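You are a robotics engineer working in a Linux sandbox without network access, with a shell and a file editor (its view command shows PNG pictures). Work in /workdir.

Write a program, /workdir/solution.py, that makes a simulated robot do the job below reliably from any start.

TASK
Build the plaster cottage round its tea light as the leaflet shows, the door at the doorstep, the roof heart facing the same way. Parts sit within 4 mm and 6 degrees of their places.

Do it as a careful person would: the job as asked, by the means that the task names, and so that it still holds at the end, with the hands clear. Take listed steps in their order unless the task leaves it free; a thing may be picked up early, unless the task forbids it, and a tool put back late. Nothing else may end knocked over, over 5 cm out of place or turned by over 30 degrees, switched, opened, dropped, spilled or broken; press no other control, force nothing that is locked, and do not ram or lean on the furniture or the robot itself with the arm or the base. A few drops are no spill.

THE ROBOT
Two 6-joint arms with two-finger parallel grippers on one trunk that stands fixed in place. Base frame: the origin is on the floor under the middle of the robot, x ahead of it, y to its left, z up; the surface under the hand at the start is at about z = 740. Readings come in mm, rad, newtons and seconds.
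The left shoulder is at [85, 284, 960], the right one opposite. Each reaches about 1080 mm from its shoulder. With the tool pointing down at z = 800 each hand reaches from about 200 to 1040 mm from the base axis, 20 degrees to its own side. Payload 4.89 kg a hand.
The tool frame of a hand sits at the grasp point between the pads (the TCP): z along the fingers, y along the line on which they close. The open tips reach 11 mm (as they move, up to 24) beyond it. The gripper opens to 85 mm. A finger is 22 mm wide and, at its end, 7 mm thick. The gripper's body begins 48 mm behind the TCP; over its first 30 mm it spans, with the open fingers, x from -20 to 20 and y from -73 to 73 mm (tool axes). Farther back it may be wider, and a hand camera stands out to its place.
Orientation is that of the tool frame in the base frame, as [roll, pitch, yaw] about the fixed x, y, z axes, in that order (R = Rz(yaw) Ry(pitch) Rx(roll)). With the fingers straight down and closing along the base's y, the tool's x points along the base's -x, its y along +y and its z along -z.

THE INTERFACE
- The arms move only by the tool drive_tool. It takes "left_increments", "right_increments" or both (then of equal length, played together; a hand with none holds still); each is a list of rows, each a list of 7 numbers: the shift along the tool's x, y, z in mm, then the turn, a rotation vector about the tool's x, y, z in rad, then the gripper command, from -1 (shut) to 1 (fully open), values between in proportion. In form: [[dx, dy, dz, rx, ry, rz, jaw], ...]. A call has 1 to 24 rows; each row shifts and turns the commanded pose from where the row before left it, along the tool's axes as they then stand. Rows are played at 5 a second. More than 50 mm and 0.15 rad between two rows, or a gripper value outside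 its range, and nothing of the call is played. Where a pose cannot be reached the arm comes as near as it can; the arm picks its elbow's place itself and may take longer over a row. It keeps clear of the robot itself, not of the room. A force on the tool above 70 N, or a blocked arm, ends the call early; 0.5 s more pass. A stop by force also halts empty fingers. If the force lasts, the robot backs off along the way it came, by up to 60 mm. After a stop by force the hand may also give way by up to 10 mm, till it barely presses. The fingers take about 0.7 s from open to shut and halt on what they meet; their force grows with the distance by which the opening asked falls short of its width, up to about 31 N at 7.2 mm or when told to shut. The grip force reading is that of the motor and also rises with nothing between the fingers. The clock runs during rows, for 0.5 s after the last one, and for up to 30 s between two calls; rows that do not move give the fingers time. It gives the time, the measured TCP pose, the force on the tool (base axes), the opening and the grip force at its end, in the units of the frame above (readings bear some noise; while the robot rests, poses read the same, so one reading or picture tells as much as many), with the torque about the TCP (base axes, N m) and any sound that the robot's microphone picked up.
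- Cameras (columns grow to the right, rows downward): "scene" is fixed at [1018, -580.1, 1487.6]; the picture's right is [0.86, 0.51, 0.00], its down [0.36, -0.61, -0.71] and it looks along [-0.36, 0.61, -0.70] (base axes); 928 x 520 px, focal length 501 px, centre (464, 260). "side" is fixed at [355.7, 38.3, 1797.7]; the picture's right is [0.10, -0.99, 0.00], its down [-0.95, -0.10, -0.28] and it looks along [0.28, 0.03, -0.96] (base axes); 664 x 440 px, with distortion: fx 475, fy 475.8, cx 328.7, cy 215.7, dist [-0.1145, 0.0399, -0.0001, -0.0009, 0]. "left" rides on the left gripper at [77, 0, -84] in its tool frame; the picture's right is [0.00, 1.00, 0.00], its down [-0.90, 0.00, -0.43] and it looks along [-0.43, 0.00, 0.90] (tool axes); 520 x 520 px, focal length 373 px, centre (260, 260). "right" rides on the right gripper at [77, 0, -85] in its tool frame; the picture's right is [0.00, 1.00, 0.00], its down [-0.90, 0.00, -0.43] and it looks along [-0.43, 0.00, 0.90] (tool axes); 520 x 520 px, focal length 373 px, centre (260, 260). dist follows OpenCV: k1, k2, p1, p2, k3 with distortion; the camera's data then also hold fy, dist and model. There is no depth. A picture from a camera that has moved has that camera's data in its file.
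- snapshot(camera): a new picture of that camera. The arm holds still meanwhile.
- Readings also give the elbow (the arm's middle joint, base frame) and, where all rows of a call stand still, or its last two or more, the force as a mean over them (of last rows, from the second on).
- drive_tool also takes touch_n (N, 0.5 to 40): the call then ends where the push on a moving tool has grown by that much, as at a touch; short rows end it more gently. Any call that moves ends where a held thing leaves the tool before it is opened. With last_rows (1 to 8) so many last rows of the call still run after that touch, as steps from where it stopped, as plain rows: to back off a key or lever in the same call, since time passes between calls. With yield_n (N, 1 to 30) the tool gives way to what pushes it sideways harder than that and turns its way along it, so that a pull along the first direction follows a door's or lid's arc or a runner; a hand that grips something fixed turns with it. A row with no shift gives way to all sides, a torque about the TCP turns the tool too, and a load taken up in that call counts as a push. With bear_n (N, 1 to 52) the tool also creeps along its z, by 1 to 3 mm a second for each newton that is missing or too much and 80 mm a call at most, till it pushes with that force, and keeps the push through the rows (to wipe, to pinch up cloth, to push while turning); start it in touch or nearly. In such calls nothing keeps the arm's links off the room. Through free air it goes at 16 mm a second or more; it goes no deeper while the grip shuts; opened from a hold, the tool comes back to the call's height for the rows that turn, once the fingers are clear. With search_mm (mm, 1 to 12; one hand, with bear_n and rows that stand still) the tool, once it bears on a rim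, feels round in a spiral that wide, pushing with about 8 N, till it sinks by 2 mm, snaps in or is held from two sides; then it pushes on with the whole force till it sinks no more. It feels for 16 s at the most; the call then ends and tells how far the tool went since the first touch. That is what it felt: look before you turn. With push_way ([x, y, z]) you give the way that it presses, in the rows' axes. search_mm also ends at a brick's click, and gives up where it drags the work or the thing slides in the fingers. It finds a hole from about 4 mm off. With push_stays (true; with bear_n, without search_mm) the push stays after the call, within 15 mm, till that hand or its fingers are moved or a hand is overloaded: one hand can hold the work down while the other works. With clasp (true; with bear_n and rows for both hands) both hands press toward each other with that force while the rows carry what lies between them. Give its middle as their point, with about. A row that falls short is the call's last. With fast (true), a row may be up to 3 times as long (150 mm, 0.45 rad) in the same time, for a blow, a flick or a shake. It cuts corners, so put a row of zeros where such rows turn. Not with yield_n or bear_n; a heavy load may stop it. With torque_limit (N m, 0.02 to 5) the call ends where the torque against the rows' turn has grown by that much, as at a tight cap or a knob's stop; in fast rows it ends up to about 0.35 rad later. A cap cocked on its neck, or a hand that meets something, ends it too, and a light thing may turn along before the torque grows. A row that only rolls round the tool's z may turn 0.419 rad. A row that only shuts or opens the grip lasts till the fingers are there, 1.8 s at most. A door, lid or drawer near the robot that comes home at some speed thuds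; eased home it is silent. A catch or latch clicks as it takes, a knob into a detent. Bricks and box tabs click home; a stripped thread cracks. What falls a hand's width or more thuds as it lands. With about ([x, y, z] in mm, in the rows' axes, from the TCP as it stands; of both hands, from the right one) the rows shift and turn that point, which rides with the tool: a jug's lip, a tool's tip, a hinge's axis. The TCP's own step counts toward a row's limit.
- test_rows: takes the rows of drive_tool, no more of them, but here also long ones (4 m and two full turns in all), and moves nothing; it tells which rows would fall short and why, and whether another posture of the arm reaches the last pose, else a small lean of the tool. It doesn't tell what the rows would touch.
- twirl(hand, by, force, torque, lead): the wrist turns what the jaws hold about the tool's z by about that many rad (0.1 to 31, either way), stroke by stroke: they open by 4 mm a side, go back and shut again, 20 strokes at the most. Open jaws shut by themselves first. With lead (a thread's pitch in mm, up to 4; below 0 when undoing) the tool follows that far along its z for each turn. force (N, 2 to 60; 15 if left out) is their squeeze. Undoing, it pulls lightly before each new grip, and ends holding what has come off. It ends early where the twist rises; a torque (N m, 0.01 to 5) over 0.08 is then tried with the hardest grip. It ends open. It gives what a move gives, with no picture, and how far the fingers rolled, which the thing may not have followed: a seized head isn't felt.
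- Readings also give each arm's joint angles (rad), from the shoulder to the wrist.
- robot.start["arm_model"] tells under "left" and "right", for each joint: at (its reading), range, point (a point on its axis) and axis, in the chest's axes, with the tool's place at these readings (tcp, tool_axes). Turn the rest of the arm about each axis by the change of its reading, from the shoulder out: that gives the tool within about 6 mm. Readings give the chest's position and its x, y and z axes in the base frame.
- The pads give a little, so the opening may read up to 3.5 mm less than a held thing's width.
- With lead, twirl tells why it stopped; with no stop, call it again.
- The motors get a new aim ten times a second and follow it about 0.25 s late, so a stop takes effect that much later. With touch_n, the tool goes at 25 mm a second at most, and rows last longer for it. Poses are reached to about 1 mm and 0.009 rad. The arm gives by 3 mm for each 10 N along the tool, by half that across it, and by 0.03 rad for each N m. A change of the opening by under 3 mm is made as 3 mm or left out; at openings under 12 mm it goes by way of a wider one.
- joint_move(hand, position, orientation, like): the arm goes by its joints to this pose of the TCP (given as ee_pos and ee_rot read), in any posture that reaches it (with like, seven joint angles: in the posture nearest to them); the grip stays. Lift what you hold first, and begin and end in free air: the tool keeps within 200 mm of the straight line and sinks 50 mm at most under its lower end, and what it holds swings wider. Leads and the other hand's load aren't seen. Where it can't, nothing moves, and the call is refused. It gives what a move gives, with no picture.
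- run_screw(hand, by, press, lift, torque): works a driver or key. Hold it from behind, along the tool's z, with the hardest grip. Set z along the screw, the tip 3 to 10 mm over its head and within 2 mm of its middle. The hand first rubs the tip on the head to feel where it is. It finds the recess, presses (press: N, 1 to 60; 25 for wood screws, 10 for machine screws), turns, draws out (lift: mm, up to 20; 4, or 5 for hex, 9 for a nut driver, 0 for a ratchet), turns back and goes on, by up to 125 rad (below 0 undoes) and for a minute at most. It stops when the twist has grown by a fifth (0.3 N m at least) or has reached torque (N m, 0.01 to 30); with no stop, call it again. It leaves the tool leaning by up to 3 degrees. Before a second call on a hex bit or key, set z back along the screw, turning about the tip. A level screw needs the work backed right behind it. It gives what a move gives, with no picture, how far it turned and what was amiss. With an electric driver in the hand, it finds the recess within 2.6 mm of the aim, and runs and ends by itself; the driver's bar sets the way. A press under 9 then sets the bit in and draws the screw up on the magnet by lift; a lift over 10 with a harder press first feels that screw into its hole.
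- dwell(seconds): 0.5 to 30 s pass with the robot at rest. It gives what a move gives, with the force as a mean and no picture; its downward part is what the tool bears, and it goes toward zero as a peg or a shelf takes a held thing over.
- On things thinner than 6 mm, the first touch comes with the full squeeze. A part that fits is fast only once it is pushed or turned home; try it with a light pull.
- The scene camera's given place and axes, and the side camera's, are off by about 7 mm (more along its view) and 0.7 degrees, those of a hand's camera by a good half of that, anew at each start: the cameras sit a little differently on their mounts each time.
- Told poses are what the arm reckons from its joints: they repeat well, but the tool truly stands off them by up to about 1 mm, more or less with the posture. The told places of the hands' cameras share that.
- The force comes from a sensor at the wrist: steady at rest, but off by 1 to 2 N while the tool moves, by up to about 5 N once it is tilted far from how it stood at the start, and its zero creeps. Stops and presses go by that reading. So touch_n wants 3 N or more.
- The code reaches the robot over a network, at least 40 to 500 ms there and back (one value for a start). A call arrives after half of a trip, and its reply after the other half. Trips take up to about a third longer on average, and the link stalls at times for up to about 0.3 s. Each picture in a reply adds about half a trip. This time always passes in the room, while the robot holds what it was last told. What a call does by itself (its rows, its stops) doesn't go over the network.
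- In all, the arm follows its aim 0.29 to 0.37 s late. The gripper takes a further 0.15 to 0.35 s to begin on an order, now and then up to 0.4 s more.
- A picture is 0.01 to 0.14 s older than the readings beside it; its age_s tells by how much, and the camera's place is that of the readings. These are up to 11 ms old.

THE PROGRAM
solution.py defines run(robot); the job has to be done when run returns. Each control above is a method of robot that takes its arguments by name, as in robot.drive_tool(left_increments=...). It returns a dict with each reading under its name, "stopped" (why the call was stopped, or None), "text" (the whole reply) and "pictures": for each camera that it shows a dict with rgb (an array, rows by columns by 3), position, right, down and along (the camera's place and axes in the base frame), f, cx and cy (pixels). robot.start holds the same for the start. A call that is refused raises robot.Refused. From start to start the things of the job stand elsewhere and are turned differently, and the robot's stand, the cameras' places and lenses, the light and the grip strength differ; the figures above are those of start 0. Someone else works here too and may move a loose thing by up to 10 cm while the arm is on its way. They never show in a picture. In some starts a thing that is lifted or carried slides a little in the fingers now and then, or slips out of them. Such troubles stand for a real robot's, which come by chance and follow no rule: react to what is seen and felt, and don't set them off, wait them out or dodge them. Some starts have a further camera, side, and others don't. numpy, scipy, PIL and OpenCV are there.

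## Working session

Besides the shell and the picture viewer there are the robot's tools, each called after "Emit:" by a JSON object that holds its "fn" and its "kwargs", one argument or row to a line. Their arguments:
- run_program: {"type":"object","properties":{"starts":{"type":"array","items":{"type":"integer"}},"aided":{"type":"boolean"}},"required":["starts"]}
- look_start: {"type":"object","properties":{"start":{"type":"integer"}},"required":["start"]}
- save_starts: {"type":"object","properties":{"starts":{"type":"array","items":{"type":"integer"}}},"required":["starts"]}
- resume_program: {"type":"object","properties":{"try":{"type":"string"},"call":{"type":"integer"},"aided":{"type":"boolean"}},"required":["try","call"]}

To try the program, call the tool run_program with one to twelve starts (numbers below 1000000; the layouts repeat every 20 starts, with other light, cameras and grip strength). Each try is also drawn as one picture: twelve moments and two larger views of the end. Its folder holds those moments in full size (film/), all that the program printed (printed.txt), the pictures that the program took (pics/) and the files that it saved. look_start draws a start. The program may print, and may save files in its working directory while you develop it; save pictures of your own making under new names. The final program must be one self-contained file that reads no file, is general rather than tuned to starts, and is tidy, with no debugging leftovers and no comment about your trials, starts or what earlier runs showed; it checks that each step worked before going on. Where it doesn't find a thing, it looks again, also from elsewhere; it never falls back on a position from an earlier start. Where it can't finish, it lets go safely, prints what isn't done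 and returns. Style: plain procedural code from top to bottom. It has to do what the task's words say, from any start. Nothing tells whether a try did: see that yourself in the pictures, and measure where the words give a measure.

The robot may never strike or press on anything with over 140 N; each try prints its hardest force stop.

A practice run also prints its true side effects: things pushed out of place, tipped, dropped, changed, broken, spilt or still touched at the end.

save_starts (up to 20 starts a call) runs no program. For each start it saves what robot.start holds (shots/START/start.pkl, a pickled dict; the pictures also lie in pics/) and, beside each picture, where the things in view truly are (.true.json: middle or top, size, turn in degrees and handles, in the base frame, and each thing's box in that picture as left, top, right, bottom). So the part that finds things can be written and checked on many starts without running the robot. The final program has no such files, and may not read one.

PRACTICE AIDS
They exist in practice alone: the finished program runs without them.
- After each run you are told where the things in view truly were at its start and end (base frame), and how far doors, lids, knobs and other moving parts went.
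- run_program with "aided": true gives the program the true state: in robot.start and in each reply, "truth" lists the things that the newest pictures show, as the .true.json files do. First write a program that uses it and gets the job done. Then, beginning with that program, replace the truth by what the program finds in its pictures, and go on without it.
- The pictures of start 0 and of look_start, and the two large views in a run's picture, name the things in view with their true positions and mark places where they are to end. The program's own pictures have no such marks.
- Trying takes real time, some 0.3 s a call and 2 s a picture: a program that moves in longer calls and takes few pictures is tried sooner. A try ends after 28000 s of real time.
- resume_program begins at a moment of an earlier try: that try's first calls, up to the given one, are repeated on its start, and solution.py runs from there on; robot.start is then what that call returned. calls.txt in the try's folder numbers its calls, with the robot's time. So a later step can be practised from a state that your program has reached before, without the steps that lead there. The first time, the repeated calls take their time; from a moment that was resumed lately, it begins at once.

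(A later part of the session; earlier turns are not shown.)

View /workdir/dev/m.png

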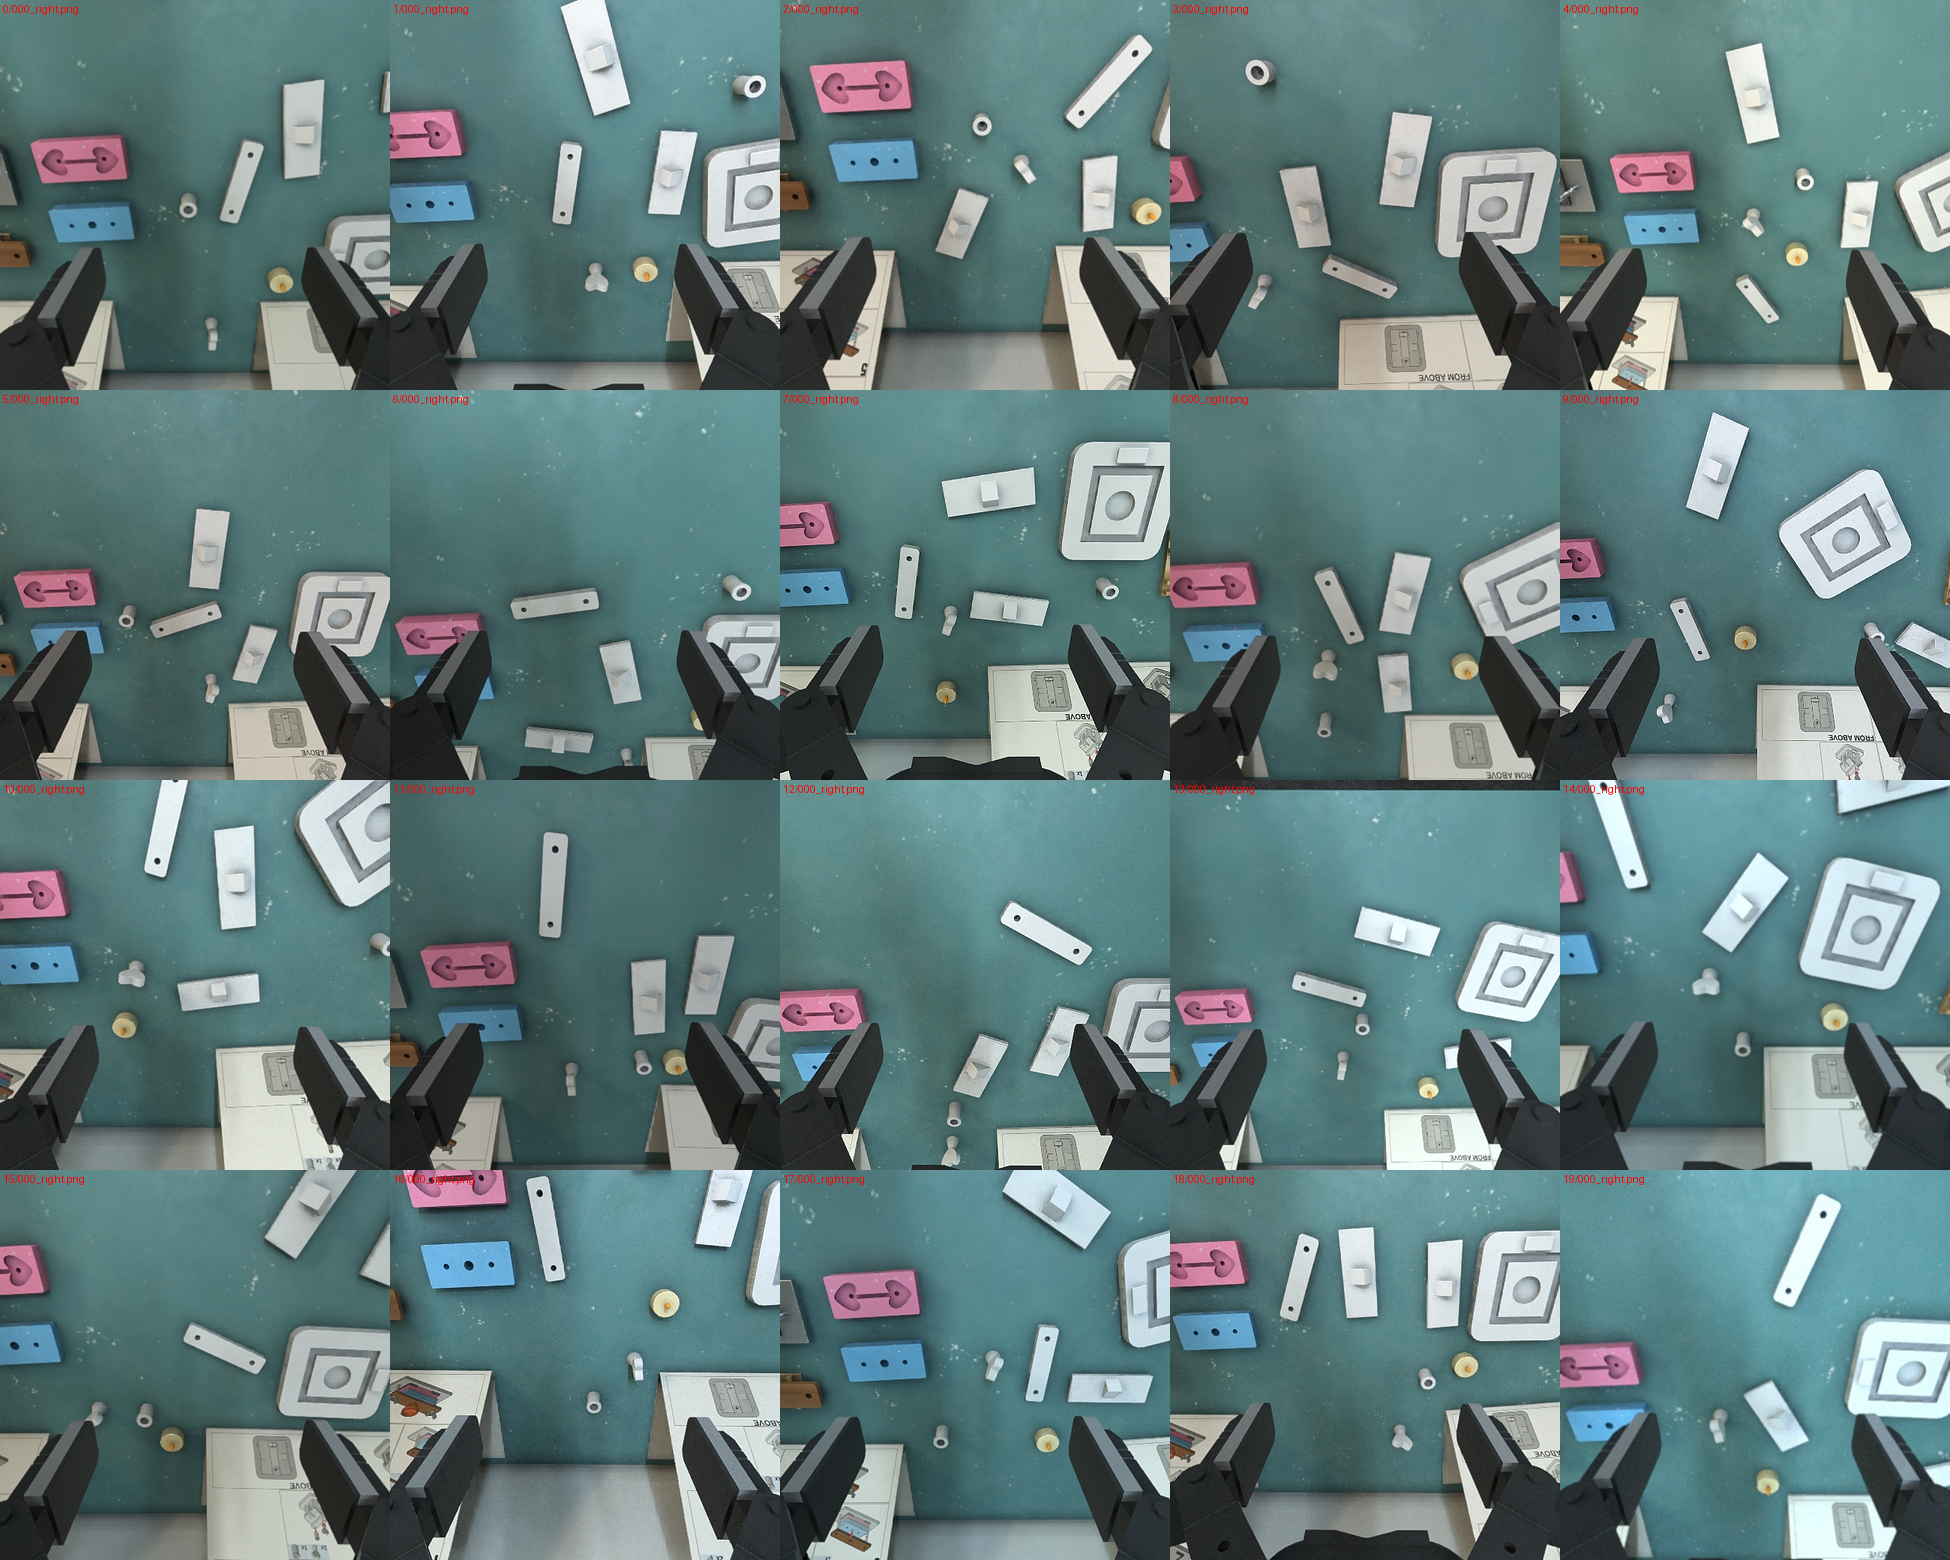

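View /workdir/dev/m2.png

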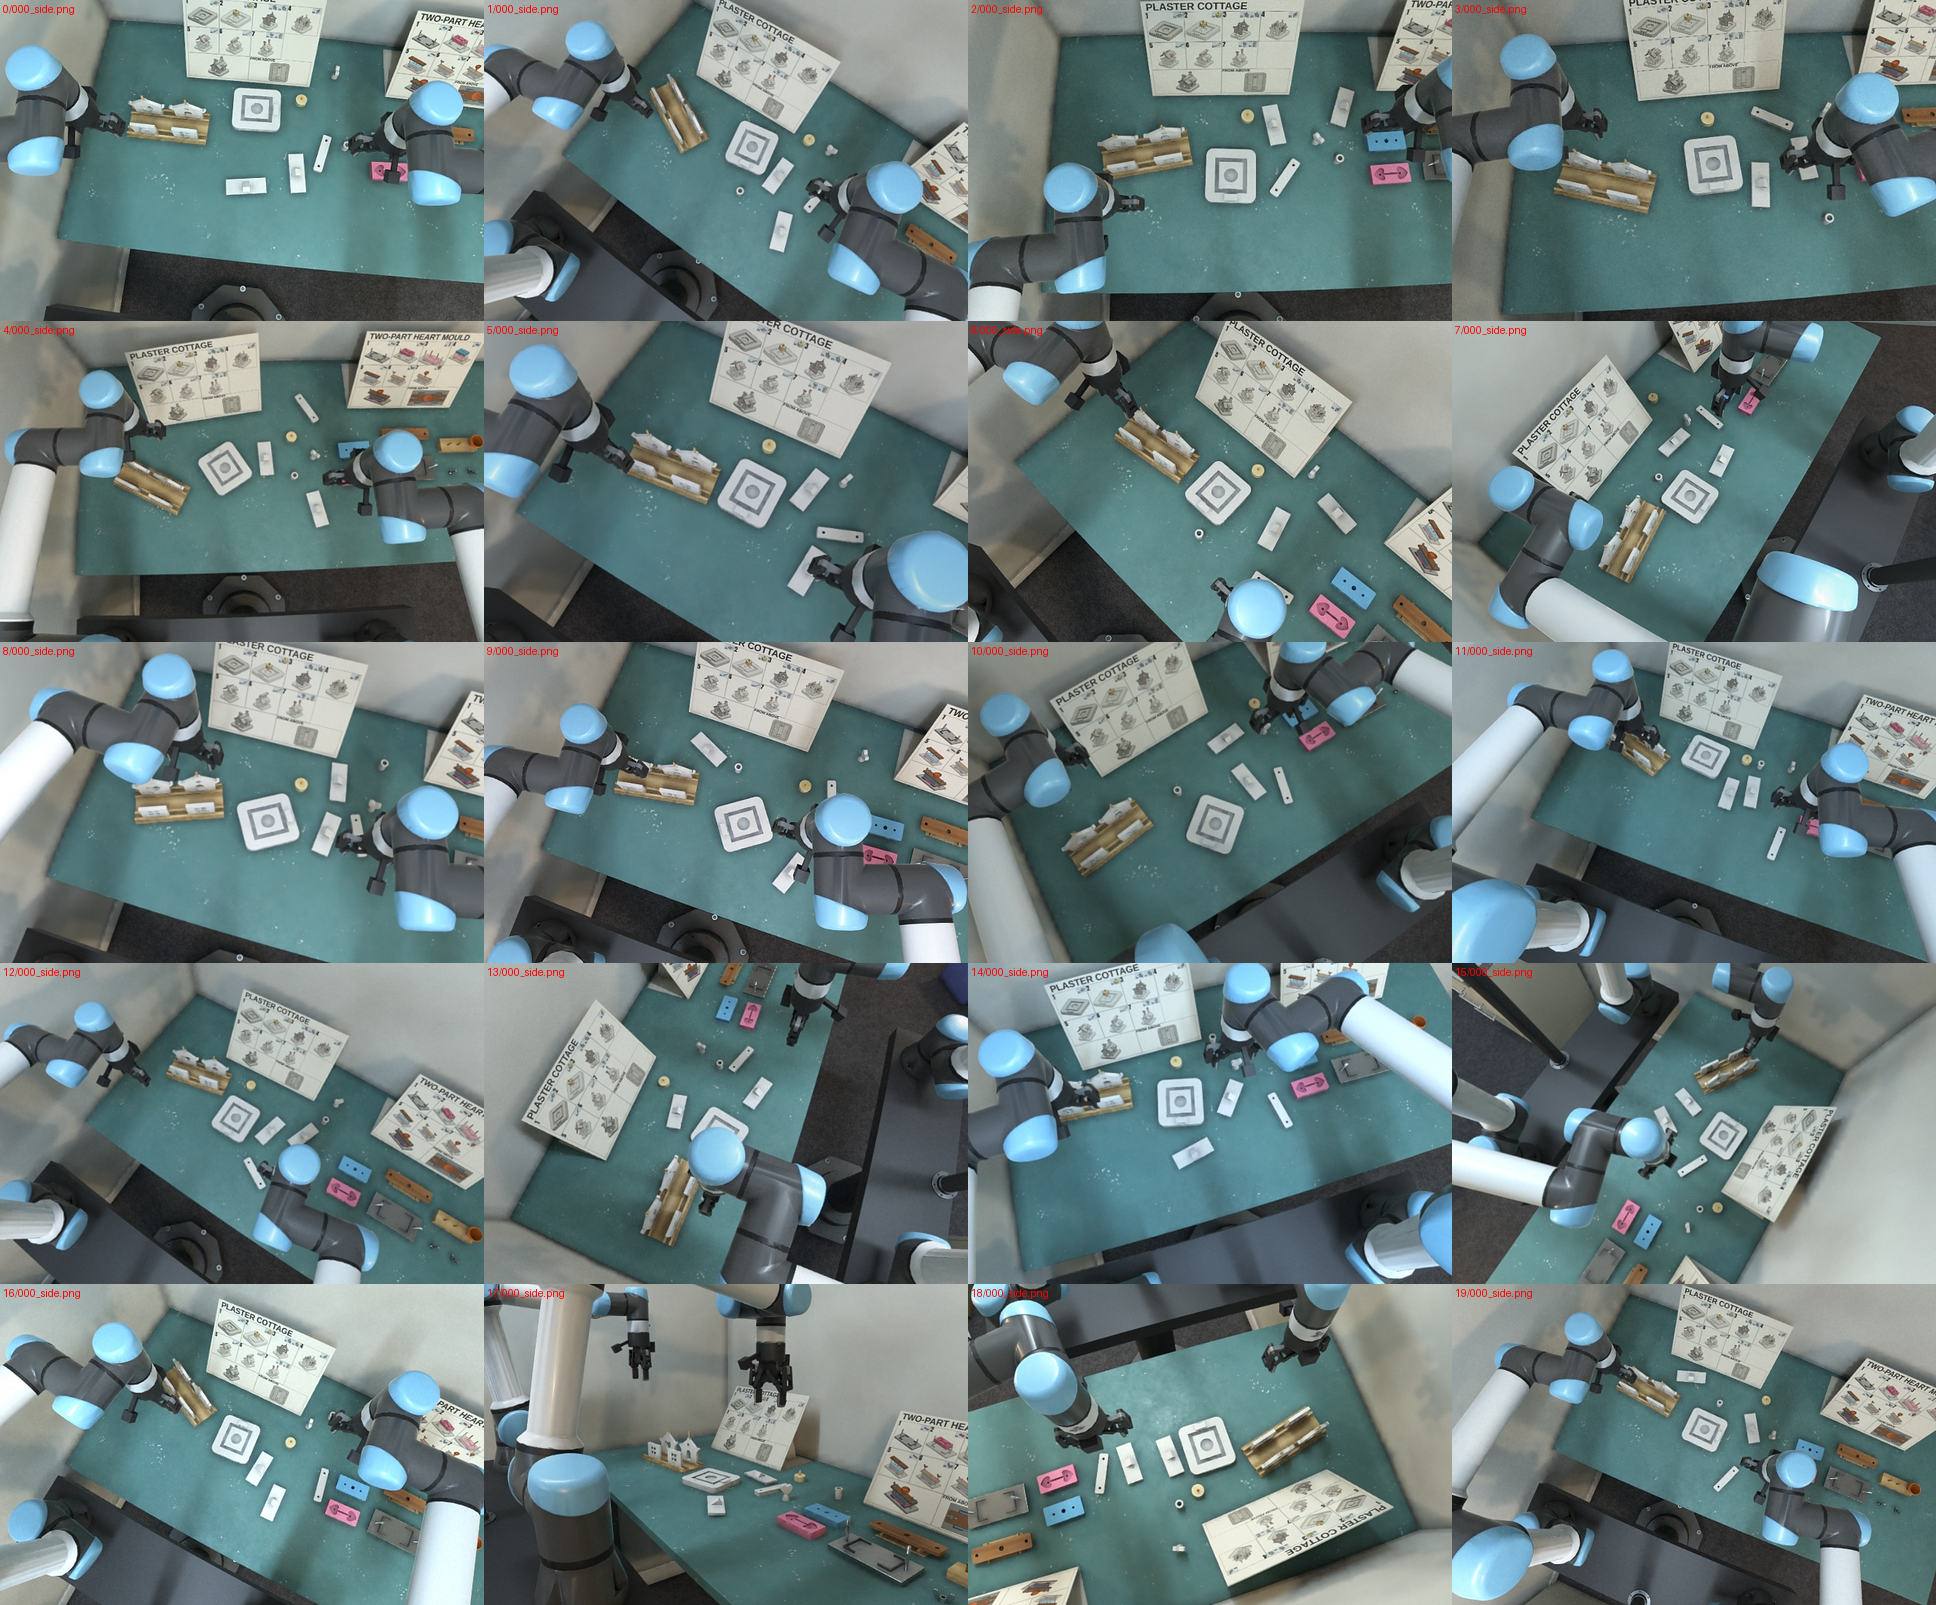

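```bash
cd /workdir; cut -c1-130 runs/004_start7/printed.txt | head -84
```

```text
move left [600 100 950] err [0.  0.2 0. ] [0.15 0.   0.03] F [-0.3, 0.4, 0.0] w 85.2 t 2.5 []
zero [600.1 100.6 950.1] [0.03 0.   0.03] [-0.4, 0.4, 0.0] 85.2 3.6
zero [600.1 100.5 950.1] [0.03 0.   0.03] [-0.1, 0.2, -0.2] 85.2 4.7
zero [600.1 100.5 950.1] [0.03 0.   0.03] [-0.2, 0.3, 0.0] 85.2 5.9
zero [600.1 100.5 950.1] [0.03 0.   0.03] [0.0, 0.3, 0.2] 85.2 7.1
x-0.3 [600.1 100.5 950.1] [0.03 0.   0.03] [-0.1, 0.4, 0.1] 85.2 8.2
x-0.3 [599.1 100.3 950.2] [0.03 0.   0.03] [0.3, 0.5, 0.1] 85.2 9.4
x-0.3 [599.1 100.3 950.2] [0.03 0.   0.03] [0.1, 0.6, 0.0] 85.2 10.5
x-0.3 [599.1 100.3 950.2] [0.03 0.   0.03] [0.1, 0.6, 0.2] 85.2 11.7
x-0.3 [598.1 100.1 950.2] [0.03 0.   0.03] [0.2, 0.4, 0.0] 85.2 12.9
x-0.3 [598.2 100.1 950.2] [0.03 0.   0.03] [0.4, 0.3, 0.0] 85.2 14.0
y+1 [597.8 101.1 950.3] [0.03 0.   0.03] [0.3, -0.1, -0.4] 85.2 15.2
y+1 [597.8 102.2 950.2] [0.03 0.   0.03] [0.1, -0.1, -0.2] 85.2 16.3
y+1 [598.5 103.1 950.1] [0.03 0.   0.03] [-0.2, -0.2, 0.1] 85.2 17.4
y+1 [598.4 104.3 950.3] [0.03 0.   0.03] [0.1, -0.6, 0.5] 85.2 18.6
y+1 [598.2 105.2 950.4] [0.03 0.   0.03] [0.1, -0.4, 0.4] 85.2 19.9
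y+1 [597.7 106.  950.4] [0.03 0.   0.03] [0.4, 0.0, -0.1] 85.2 21.0
z-3 [597.9 106.2 947.3] [0.03 0.   0.03] [0.1, 0.1, -0.1] 85.2 22.2
z-3 [597.9 106.1 944.8] [0.03 0.   0.03] [0.1, -0.2, 0.1] 85.2 23.3
z-3 [598.  106.3 941.7] [0.03 0.   0.03] [0.2, -0.2, 0.4] 85.2 24.4
z-3 [597.7 106.1 938.6] [0.03 0.   0.03] [0.3, -0.2, 0.1] 85.2 25.6
z-3 [597.9 106.2 935.6] [0.03 0.   0.03] [0.1, -0.5, 0.1] 85.2 26.7
z-3 [597.7 106.2 932.8] [0.03 0.   0.03] [0.3, -0.4, 0.1] 85.2 27.9
z-3 [597.9 106.2 929.8] [0.03 0.   0.03] [0.1, -0.3, -0.1] 85.2 29.0
z-3 [597.8 106.2 926.6] [0.03 0.   0.03] [0.4, 0.3, 0.4] 85.2 30.2
z+-20 [597.7 106.3 906.5] [0.03 0.   0.03] [-0.3, 0.1, 0.1] 85.2 31.9
z+-20 [597.9 106.2 926.5] [0.03 0.   0.03] [0.8, 0.0, 0.1] 85.2 33.7
z+-20 [598.  106.2 906.6] [0.03 0.   0.03] [0.2, -0.6, 0.5] 85.2 35.4
z+-20 [598.3 106.2 926.7] [0.03 0.   0.03] [0.5, -0.5, -0.5] 85.2 37.1
z+-20 [598.3 106.  906.7] [0.03 0.   0.03] [0.3, 0.0, 0.4] 85.2 38.9
z+-20 [598.2 106.  926.1] [0.03 0.   0.03] [-0.3, 0.3, -0.5] 85.2 40.6
z+-20 [598.3 106.1 906.4] [0.03 0.   0.03] [0.1, 0.3, 0.5] 85.2 42.3
z+-20 [598.2 105.9 926.5] [0.03 0.   0.03] [0.6, -0.1, -0.5] 85.2 44.1
z+-20 touch [598.2 106.1 906.7] [0.03 0.   0.03] [0.6, 0.0, -0.1] 85.2 47.0
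z+-20 touch [598.3 106.7 926.7] [0.03 0.   0.03] [0.4, 0.0, 0.2] 85.2 50.0
z+-20 touch [598.3 106.5 906.4] [0.03 0.   0.03] [0.0, 0.1, -0.3] 85.2 52.9
z+-20 touch [598.4 106.7 926. ] [0.03 0.   0.03] [0.3, -0.3, -0.4] 85.2 55.9
z+-20 touch [598.1 106.6 906.2] [0.03 0.   0.03] [0.2, -0.1, 0.4] 85.2 58.8
z+-20 touch [598.2 106.5 926.2] [0.03 0.   0.03] [-0.3, 0.1, -0.4] 85.2 61.8
z+-20 touch [597.9 106.7 906.6] [0.03 0.   0.03] [0.2, -0.1, 0.6] 85.2 64.9
z+-20 touch [598.2 106.6 926.3] [0.03 0.   0.03] [0.0, 0.0, -0.4] 85.2 67.9
x+-100 [498.3 106.8 926.3] [ 0.03 -0.11  0.03] [-0.1, 0.0, -0.3] 85.2 69.6
x+-100 [598.4 106.7 926.5] [0.03 0.11 0.03] [-0.5, 0.2, -0.2] 85.2 71.4
x+-100 [498.5 106.7 926.6] [ 0.03 -0.11  0.03] [-0.1, 0.1, 0.3] 85.2 73.2
x+-100 [598.4 106.1 926.6] [0.03 0.11 0.03] [0.0, -0.1, -0.5] 85.2 74.9
x+-100 [498.1 106.8 926.6] [ 0.03 -0.11  0.03] [0.8, -0.2, -0.8] 85.2 76.7
x+-100 [598.3 106.5 926.5] [0.03 0.11 0.03] [0.4, -0.1, -0.6] 85.2 78.6
move left [ 600  100 1000] err [-0.2  0.   0.7] [ 0.03 -0.11  0.03] F [0.3, 0.1, -0.2] w 85.2 t 79.9 []
move left [600 100 950] err [-0.4 -0.4 -0.7] [0.03 0.   0.03] F [0.3, -0.6, 0.4] w 85.2 t 81.3 []
move left [600 100 950] err [0.9 0.1 0.1] [0.03 0.   0.03] F [0.0, 0.3, 0.1] w 85.2 t 82.4 []
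move left [600 100 950] err [-0.3 -0.2  0. ] [0.03 0.   0.03] F [0.4, -0.4, -0.1] w 85.2 t 83.5 []
move left [600 100 950] err [-0.4  0.8  0.2] [0.03 0.   0.03] F [1.0, -0.4, 0.3] w 85.2 t 84.7 []
move left [600 100 950] err [-0.2 -0.5  0.1] [0.03 0.   0.03] F [0.7, 0.0, 0.0] w 85.2 t 85.9 []
move left [ 600  100 1000] err [ 0.2  0.6 -0.2] [0.03 0.   0.03] F [0.0, 0.2, -0.3] w 85.2 t 87.2 []
move left [600 100 950] err [-0.3 -0.1 -0.1] [-0.38  0.12 -0.49] F [0.6, 0.1, 0.2] w 85.2 t 88.6 []
move left [600 100 950] err [-0.3 -0.2  0. ] [ 0.03  0.11 -0.02] F [0.4, 0.0, 0.0] w 85.2 t 89.8 []
move left [600 100 950] err [0.5 0.4 0. ] [ 0.09 -0.34 -0.03] F [0.5, 0.0, -0.1] w 85.2 t 90.9 []
move left [600 100 950] err [ 0.1 -1.1  0.1] [0.02 0.06 0.49] F [0.0, 0.4, -0.6] w 85.2 t 92.1 []
move left [600 100 950] err [ 0.5  0.9 -0.1] [-0.02  0.11  0.02] F [0.2, 0.0, -0.1] w 85.2 t 93.2 []
move left [ 600  100 1000] err [-0.7  0.1 -0.1] [-0.02  0.11  0.02] F [0.8, 0.2, -0.4] w 85.2 t 94.5 []
move left [600 100 950] err [-0.1 -0.1  0.2] [-0.02  0.23  0.02] F [0.6, 0.3, -0.2] w 85.2 t 95.9 []
move left [600 100 950] err [0.4 0.2 0.3] [ 0.2  -0.29 -0.49] F [0.2, -0.3, 0.4] w 85.2 t 97.1 []
move left [600 100 950] err [-0.1  0.  -0.7] [-0.38 -0.    0.09] F [0.4, 0.0, -0.3] w 85.2 t 98.2 []
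move left [600 100 950] err [-0.1 -0.4  0.3] [0.21 0.   0.09] F [0.2, 0.0, -0.4] w 85.2 t 99.4 []
move left [600 100 950] err [-0.1 -0.4  0.3] [0.21 0.   0.09] F [0.1, 0.3, -0.4] w 85.2 t 100.6 []
dwell [599.9  99.6 950.3] [0.21 0.   0.09] [-0.1, 0.2, -0.2] 85.2 101.8
dwell [599.9  99.6 950.3] [0.21 0.   0.09] [-0.1, 0.0, -0.3] 85.2 103.1
dwell [599.9  99.6 950.3] [0.21 0.   0.09] [-0.2, 0.0, -0.3] 85.2 104.4
dwell [599.9  99.6 950.3] [0.21 0.   0.09] [0.2, 0.2, -0.1] 85.2 105.7
jaw 0 [600.5 100.  950.2] [-0.21 -0.11  0.09] [0.5, 0.5, -0.1] 42.4 108.1
jaw -0.1 [600.5 100.  950.2] [-0.21 -0.11  0.09] [0.2, 0.3, -0.1] 38.4 109.5
jaw -0.15 [600.5 100.  950.2] [-0.21 -0.11  0.09] [0.3, 0.3, 0.0] 35.2 111.4
jaw -0.2 [600.5 100.  950.2] [-0.21 -0.11  0.09] [0.2, 0.3, -0.1] 35.2 112.5
jaw -0.6 [600.5 100.  950.2] [-0.21 -0.11  0.09] [0.5, 0.5, -0.1] 17.2 114.1
jaw -0.7 [600.5 100.  950.2] [-0.21 -0.11  0.09] [0.4, 0.5, -0.1] 12.4 115.6
jaw -0.75 [600.5 100.  950.2] [-0.21 -0.11  0.09] [0.5, 0.3, -0.2] 10.8 117.5
jaw -0.8 [600.5 100.  950.2] [-0.21 -0.11  0.09] [0.5, 0.1, -0.1] 8.0 119.3
jaw -0.5 [600.5 100.  950.2] [-0.21 -0.11  0.09] [0.4, 0.6, -0.3] 21.2 120.8
{'stopped': None, 'text': 'left hand would fall short: row 3, 4, 5 (row 3: joint 3 at its end (1 is at the shoulder); short by 5.0
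{'stopped': None, 'text': 'every row is in reach', 'every row is in reach': '', 'pictures': {}}
{'stopped': None, 'text': 'left hand would fall short: row 7, 8, 9, 10 (row 7: joint 6 at its end (1 is at the shoulder); short by
{'stopped': None, 'text': 'time: 125.5\nleft_ee_pos: [600.0, 199.9, 949.9]\nleft_ee_rot: [3.14, 0.004, 0.998]\nleft_force: [0.6, -
```

```bash
cd /workdir; cat > dev/ba.py <<'E'
import pickle,numpy as np,cv2,sys
from scipy.spatial.transform import Rotation as Rot
from scipy.optimize import least_squares
np.set_printoptions(precision=3,suppress=True,linewidth=200)
L=pickle.load(open(sys.argv[1],'rb'))
def cam(v,x):
    p=v['pic']; R=np.array([p['right'],p['down'],p['along']]).T
    U,_,Vt=np.linalg.svd(R); R=U@Vt
    return R@Rot.from_rotvec(x[3:6]).as_matrix(), p['position']+R@x[:3]
def rays(v,uv,x):
    R,c=cam(v,x); p=v['pic']
    d=np.c_[(uv-[p['cx']+x[6],p['cy']+x[7]])/(p['f']*(1+x[8])),np.ones(len(uv))]@R.T
    return c,d
out={}
for hand in('left','right'):
    V=[v for v in L if v['hand']==hand and v['tag']!='jaw']
    # splatter blobs on the table, found on the rectified picture
    for v in V:
        im=v['pic']['rgb'].astype(np.float32); r=im[...,0]
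        d=cv2.GaussianBlur(r,(0,0),1.3)-cv2.GaussianBlur(r,(0,0),4)
        big=cv2.medianBlur(v['pic']['rgb'],11).astype(float)
        teal=((big[...,1]+big[...,2])/2>1.25*big[...,0])&(big[...,1]>45)
        teal=cv2.erode(teal.astype(np.uint8),np.ones((11,11)))
        m=(d==cv2.dilate(d,np.ones((9,9))))&(d>5)&(teal>0); m[:4]=m[-4:]=0; m[:,:4]=m[:,-4:]=0
        ys,xs=np.nonzero(m)
        dx=(d[ys,xs+1]-d[ys,xs-1])/2/(2*d[ys,xs]-d[ys,xs+1]-d[ys,xs-1]); dy=(d[ys+1,xs]-d[ys-1,xs])/2/(2*d[ys,xs]-d[ys+1,xs]-d[ys-1,xs])
        v['uv']=np.c_[xs+dx,ys+dy]+0.5
    def ground(v,x):
        c,d=rays(v,v['uv'],x); return (c+d*((740+x[9]-c[2])/d[:,2])[:,None])[:,:2]
    x=np.zeros(10)
    from scipy.spatial import cKDTree
    for it,th in enumerate([8,6,5,4,3,2,1.5,1.5,1.2,1.2]):
        G=[ground(v,x) for v in V]; M=[]
        for i in range(len(V)):
            for j in range(i):
                if len(G[i])<2 or len(G[j])<2: continue
                d,k=cKDTree(G[j]).query(G[i],k=2); ok=(d[:,0]<th)&(d[:,1]>1.5*d[:,0])
                if ok.sum(): M.append((i,j,np.nonzero(ok)[0],k[ok,0]))
        def res(x):
            G=[ground(v,x) for v in V]
            return np.concatenate([(G[i][a]-G[j][b]).ravel() for i,j,a,b in M]+[x[6:8]*100,x[8:9]*(1e4 if it<7 else 1e1),x[9:]*(100 if it<7 else .1)])
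        s=least_squares(res,x,loss='cauchy',f_scale=th/3,x_scale=[1,1,1,.003,.003,.003,1,1,.003,1]); x=s.x
        print(hand,th,len(s.fun),x[:3],np.degrees(x[3:6]),x[6:],np.median(np.abs(s.fun)))
        if it==6: out[hand]=x.copy()
pickle.dump(out,open('dev/cal3.pkl','wb'))
E
python3 dev/ba.py runs/003_start7/views.pkl
```

```text
left 8 10162 [-4.814  1.485 -4.546] [-0.181 -0.117 -0.292] [ 0.003 -0.004  0.     0.002] 0.3983676299720855
left 6 15590 [-5.84   2.13  -5.425] [-0.171 -0.158 -0.271] [ 0.002 -0.001  0.001  0.233] 0.17479404622739025
left 5 15458 [-5.847  2.145 -5.475] [-0.17  -0.159 -0.271] [ 0.001 -0.     0.001  0.237] 0.1721913445741734
left 4 15330 [-5.843  2.142 -5.517] [-0.172 -0.159 -0.272] [0.001 0.    0.001 0.241] 0.170908408069522
left 3 15286 [-5.835  2.148 -5.536] [-0.171 -0.161 -0.272] [0.001 0.    0.001 0.245] 0.17024383631547835
left 2 15190 [-5.828  2.153 -5.557] [-0.171 -0.162 -0.272] [0.001 0.001 0.001 0.248] 0.16881672365040856
left 1.5 15092 [-5.819  2.153 -5.563] [-0.171 -0.163 -0.273] [0.    0.001 0.001 0.249] 0.16767516829443707
left 1.5 15090 [-5.819  2.152 -5.573] [-0.172 -0.163 -0.273] [0.    0.001 0.001 0.249] 0.16765611809034908
left 1.2 14970 [-5.812  2.158 -5.58 ] [-0.171 -0.164 -0.273] [0.    0.001 0.001 0.251] 0.16604943365274494
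left 1.2 14966 [-5.812  2.158 -5.58 ] [-0.171 -0.164 -0.274] [0.    0.001 0.001 0.251] 0.166121346053135
right 8 10584 [-0.218  2.729 -6.685] [-0.051 -0.063  0.213] [0.001 0.    0.002 0.483] 0.3322035448961742
right 6 14452 [-0.388  2.794 -6.962] [-0.105 -0.037  0.226] [ 0.    -0.001  0.     0.531] 0.20900355781751756
right 5 14140 [-0.386  2.693 -6.934] [-0.127 -0.039  0.226] [-0.    -0.002  0.     0.516] 0.20355873811985248
right 4 13904 [-0.38   2.707 -6.952] [-0.124 -0.038  0.227] [ 0.    -0.002  0.     0.516] 0.19933910087200957
right 3 13774 [-0.368  2.736 -6.963] [-0.117 -0.039  0.226] [-0.    -0.001  0.     0.515] 0.19665540148703542
right 2 13568 [-0.332  2.772 -6.977] [-0.109 -0.043  0.222] [-0.   -0.    0.    0.52] 0.19082552943868336
right 1.5 13334 [-0.301  2.792 -6.986] [-0.104 -0.047  0.218] [-0.     0.     0.     0.528] 0.18537937438908614
right 1.5 13318 [-0.293  2.753 -7.161] [-0.113 -0.049  0.218] [-0.     0.001  0.001  0.519] 0.18472243038922898
right 1.2 13016 [-0.264  2.757 -7.171] [-0.111 -0.053  0.215] [-0.     0.001  0.001  0.518] 0.18013741274558015
right 1.2 13008 [-0.26   2.757 -7.172] [-0.11  -0.054  0.215] [-0.     0.001  0.001  0.519] 0.17996983615722684
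```

```bash
cd /workdir; cat > dev/rect.py <<'E'
import pickle,numpy as np,cv2,sys
from scipy.spatial.transform import Rotation as Rot
np.set_printoptions(precision=2,suppress=True,linewidth=200)
L=pickle.load(open('runs/003_start7/views.pkl','rb')); CAL=pickle.load(open('dev/cal3.pkl','rb'))
def cam(v):
    x=CAL[v['hand']]
    p=v['pic']; R=np.array([p['right'],p['down'],p['along']]).T
    U,_,Vt=np.linalg.svd(R); R=U@Vt
    return R@Rot.from_rotvec(x[3:6]).as_matrix(), p['position']+R@x[:3]
def proj(v,P):
    R,c=cam(v); q=(P-c)@R; p=v['pic']
    return q[...,:2]/q[...,2:]*p['f']+[p['cx']-.5,p['cy']-.5]
def Rz(a): return Rot.from_euler('z',a,degrees=True).as_matrix()
def rect(i,o,u,v,ur,vr,s=8,grid=5):
    a,b=np.meshgrid(np.arange(ur[0],ur[1],1/s),np.arange(vr[1],vr[0],-1/s))
    P=np.array(o)+a[...,None]*u+b[...,None]*v
    uv=proj(L[i],P).astype(np.float32)
    im=cv2.remap(L[i]['pic']['rgb'],uv[...,0],uv[...,1],cv2.INTER_CUBIC)
    ov=im.copy()
    for g in range(int(np.ceil(ur[0]/grid))*grid,int(ur[1]),grid):
        x=int(round((g-ur[0])*s)); cv2.line(ov,(x,0),(x,im.shape[0]),(255,0,0) if g%10==0 else (0,0,255),1)
        if g%10==0: cv2.putText(im,str(g),(x+2,12),0,0.4,(255,255,0),1)
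    for g in range(int(np.ceil(vr[0]/grid))*grid,int(vr[1]),grid):
        y=int(round((vr[1]-g)*s)); cv2.line(ov,(0,y),(im.shape[1],y),(255,0,0) if g%10==0 else (0,0,255),1)
        if g%10==0: cv2.putText(im,str(g),(2,y-2),0,0.4,(255,255,0),1)
    return cv2.addWeighted(im,0.75,ov,0.25,0)
def save(ims,cols,f='dev/m.png'):
    h=max(i.shape[0] for i in ims); w=max(i.shape[1] for i in ims)
    W=np.zeros((h*((len(ims)+cols-1)//cols),w*cols,3),np.uint8)
    for k,i in enumerate(ims): W[k//cols*h:k//cols*h+i.shape[0],k%cols*w:k%cols*w+i.shape[1]]=i
    cv2.imwrite(f,W[...,::-1])
Z=np.array([0,0,1.])
E
cat > dev/r1.py <<'E'
exec(open('dev/rect.py').read())
R=Rz(-90)
save([rect(i,[542,93,760],R[:,0],R[:,1],(-80,80),(-82,82),6) for i in (1,2,4,9)],2)
R=Rz(-80)
o=np.array([658,259,748])-5*R[:,1]; o2=np.array([636,389,748])-5*R[:,1]; o3=np.array([589,247,748])-5*R[:,1]
save([rect(13,o,R[:,0],Z,(-65,65),(-5,130),7),rect(22,o2,R[:,0],Z,(-65,65),(-5,130),7),rect(12,o,R[:,0],Z,(-65,65),(-5,130),7),rect(33,o3,R[:,0],Z,(-65,65),(-5,130),7)],2,'dev/m2.png')
E
python3 dev/r1.py
```

```text
(no output)
```

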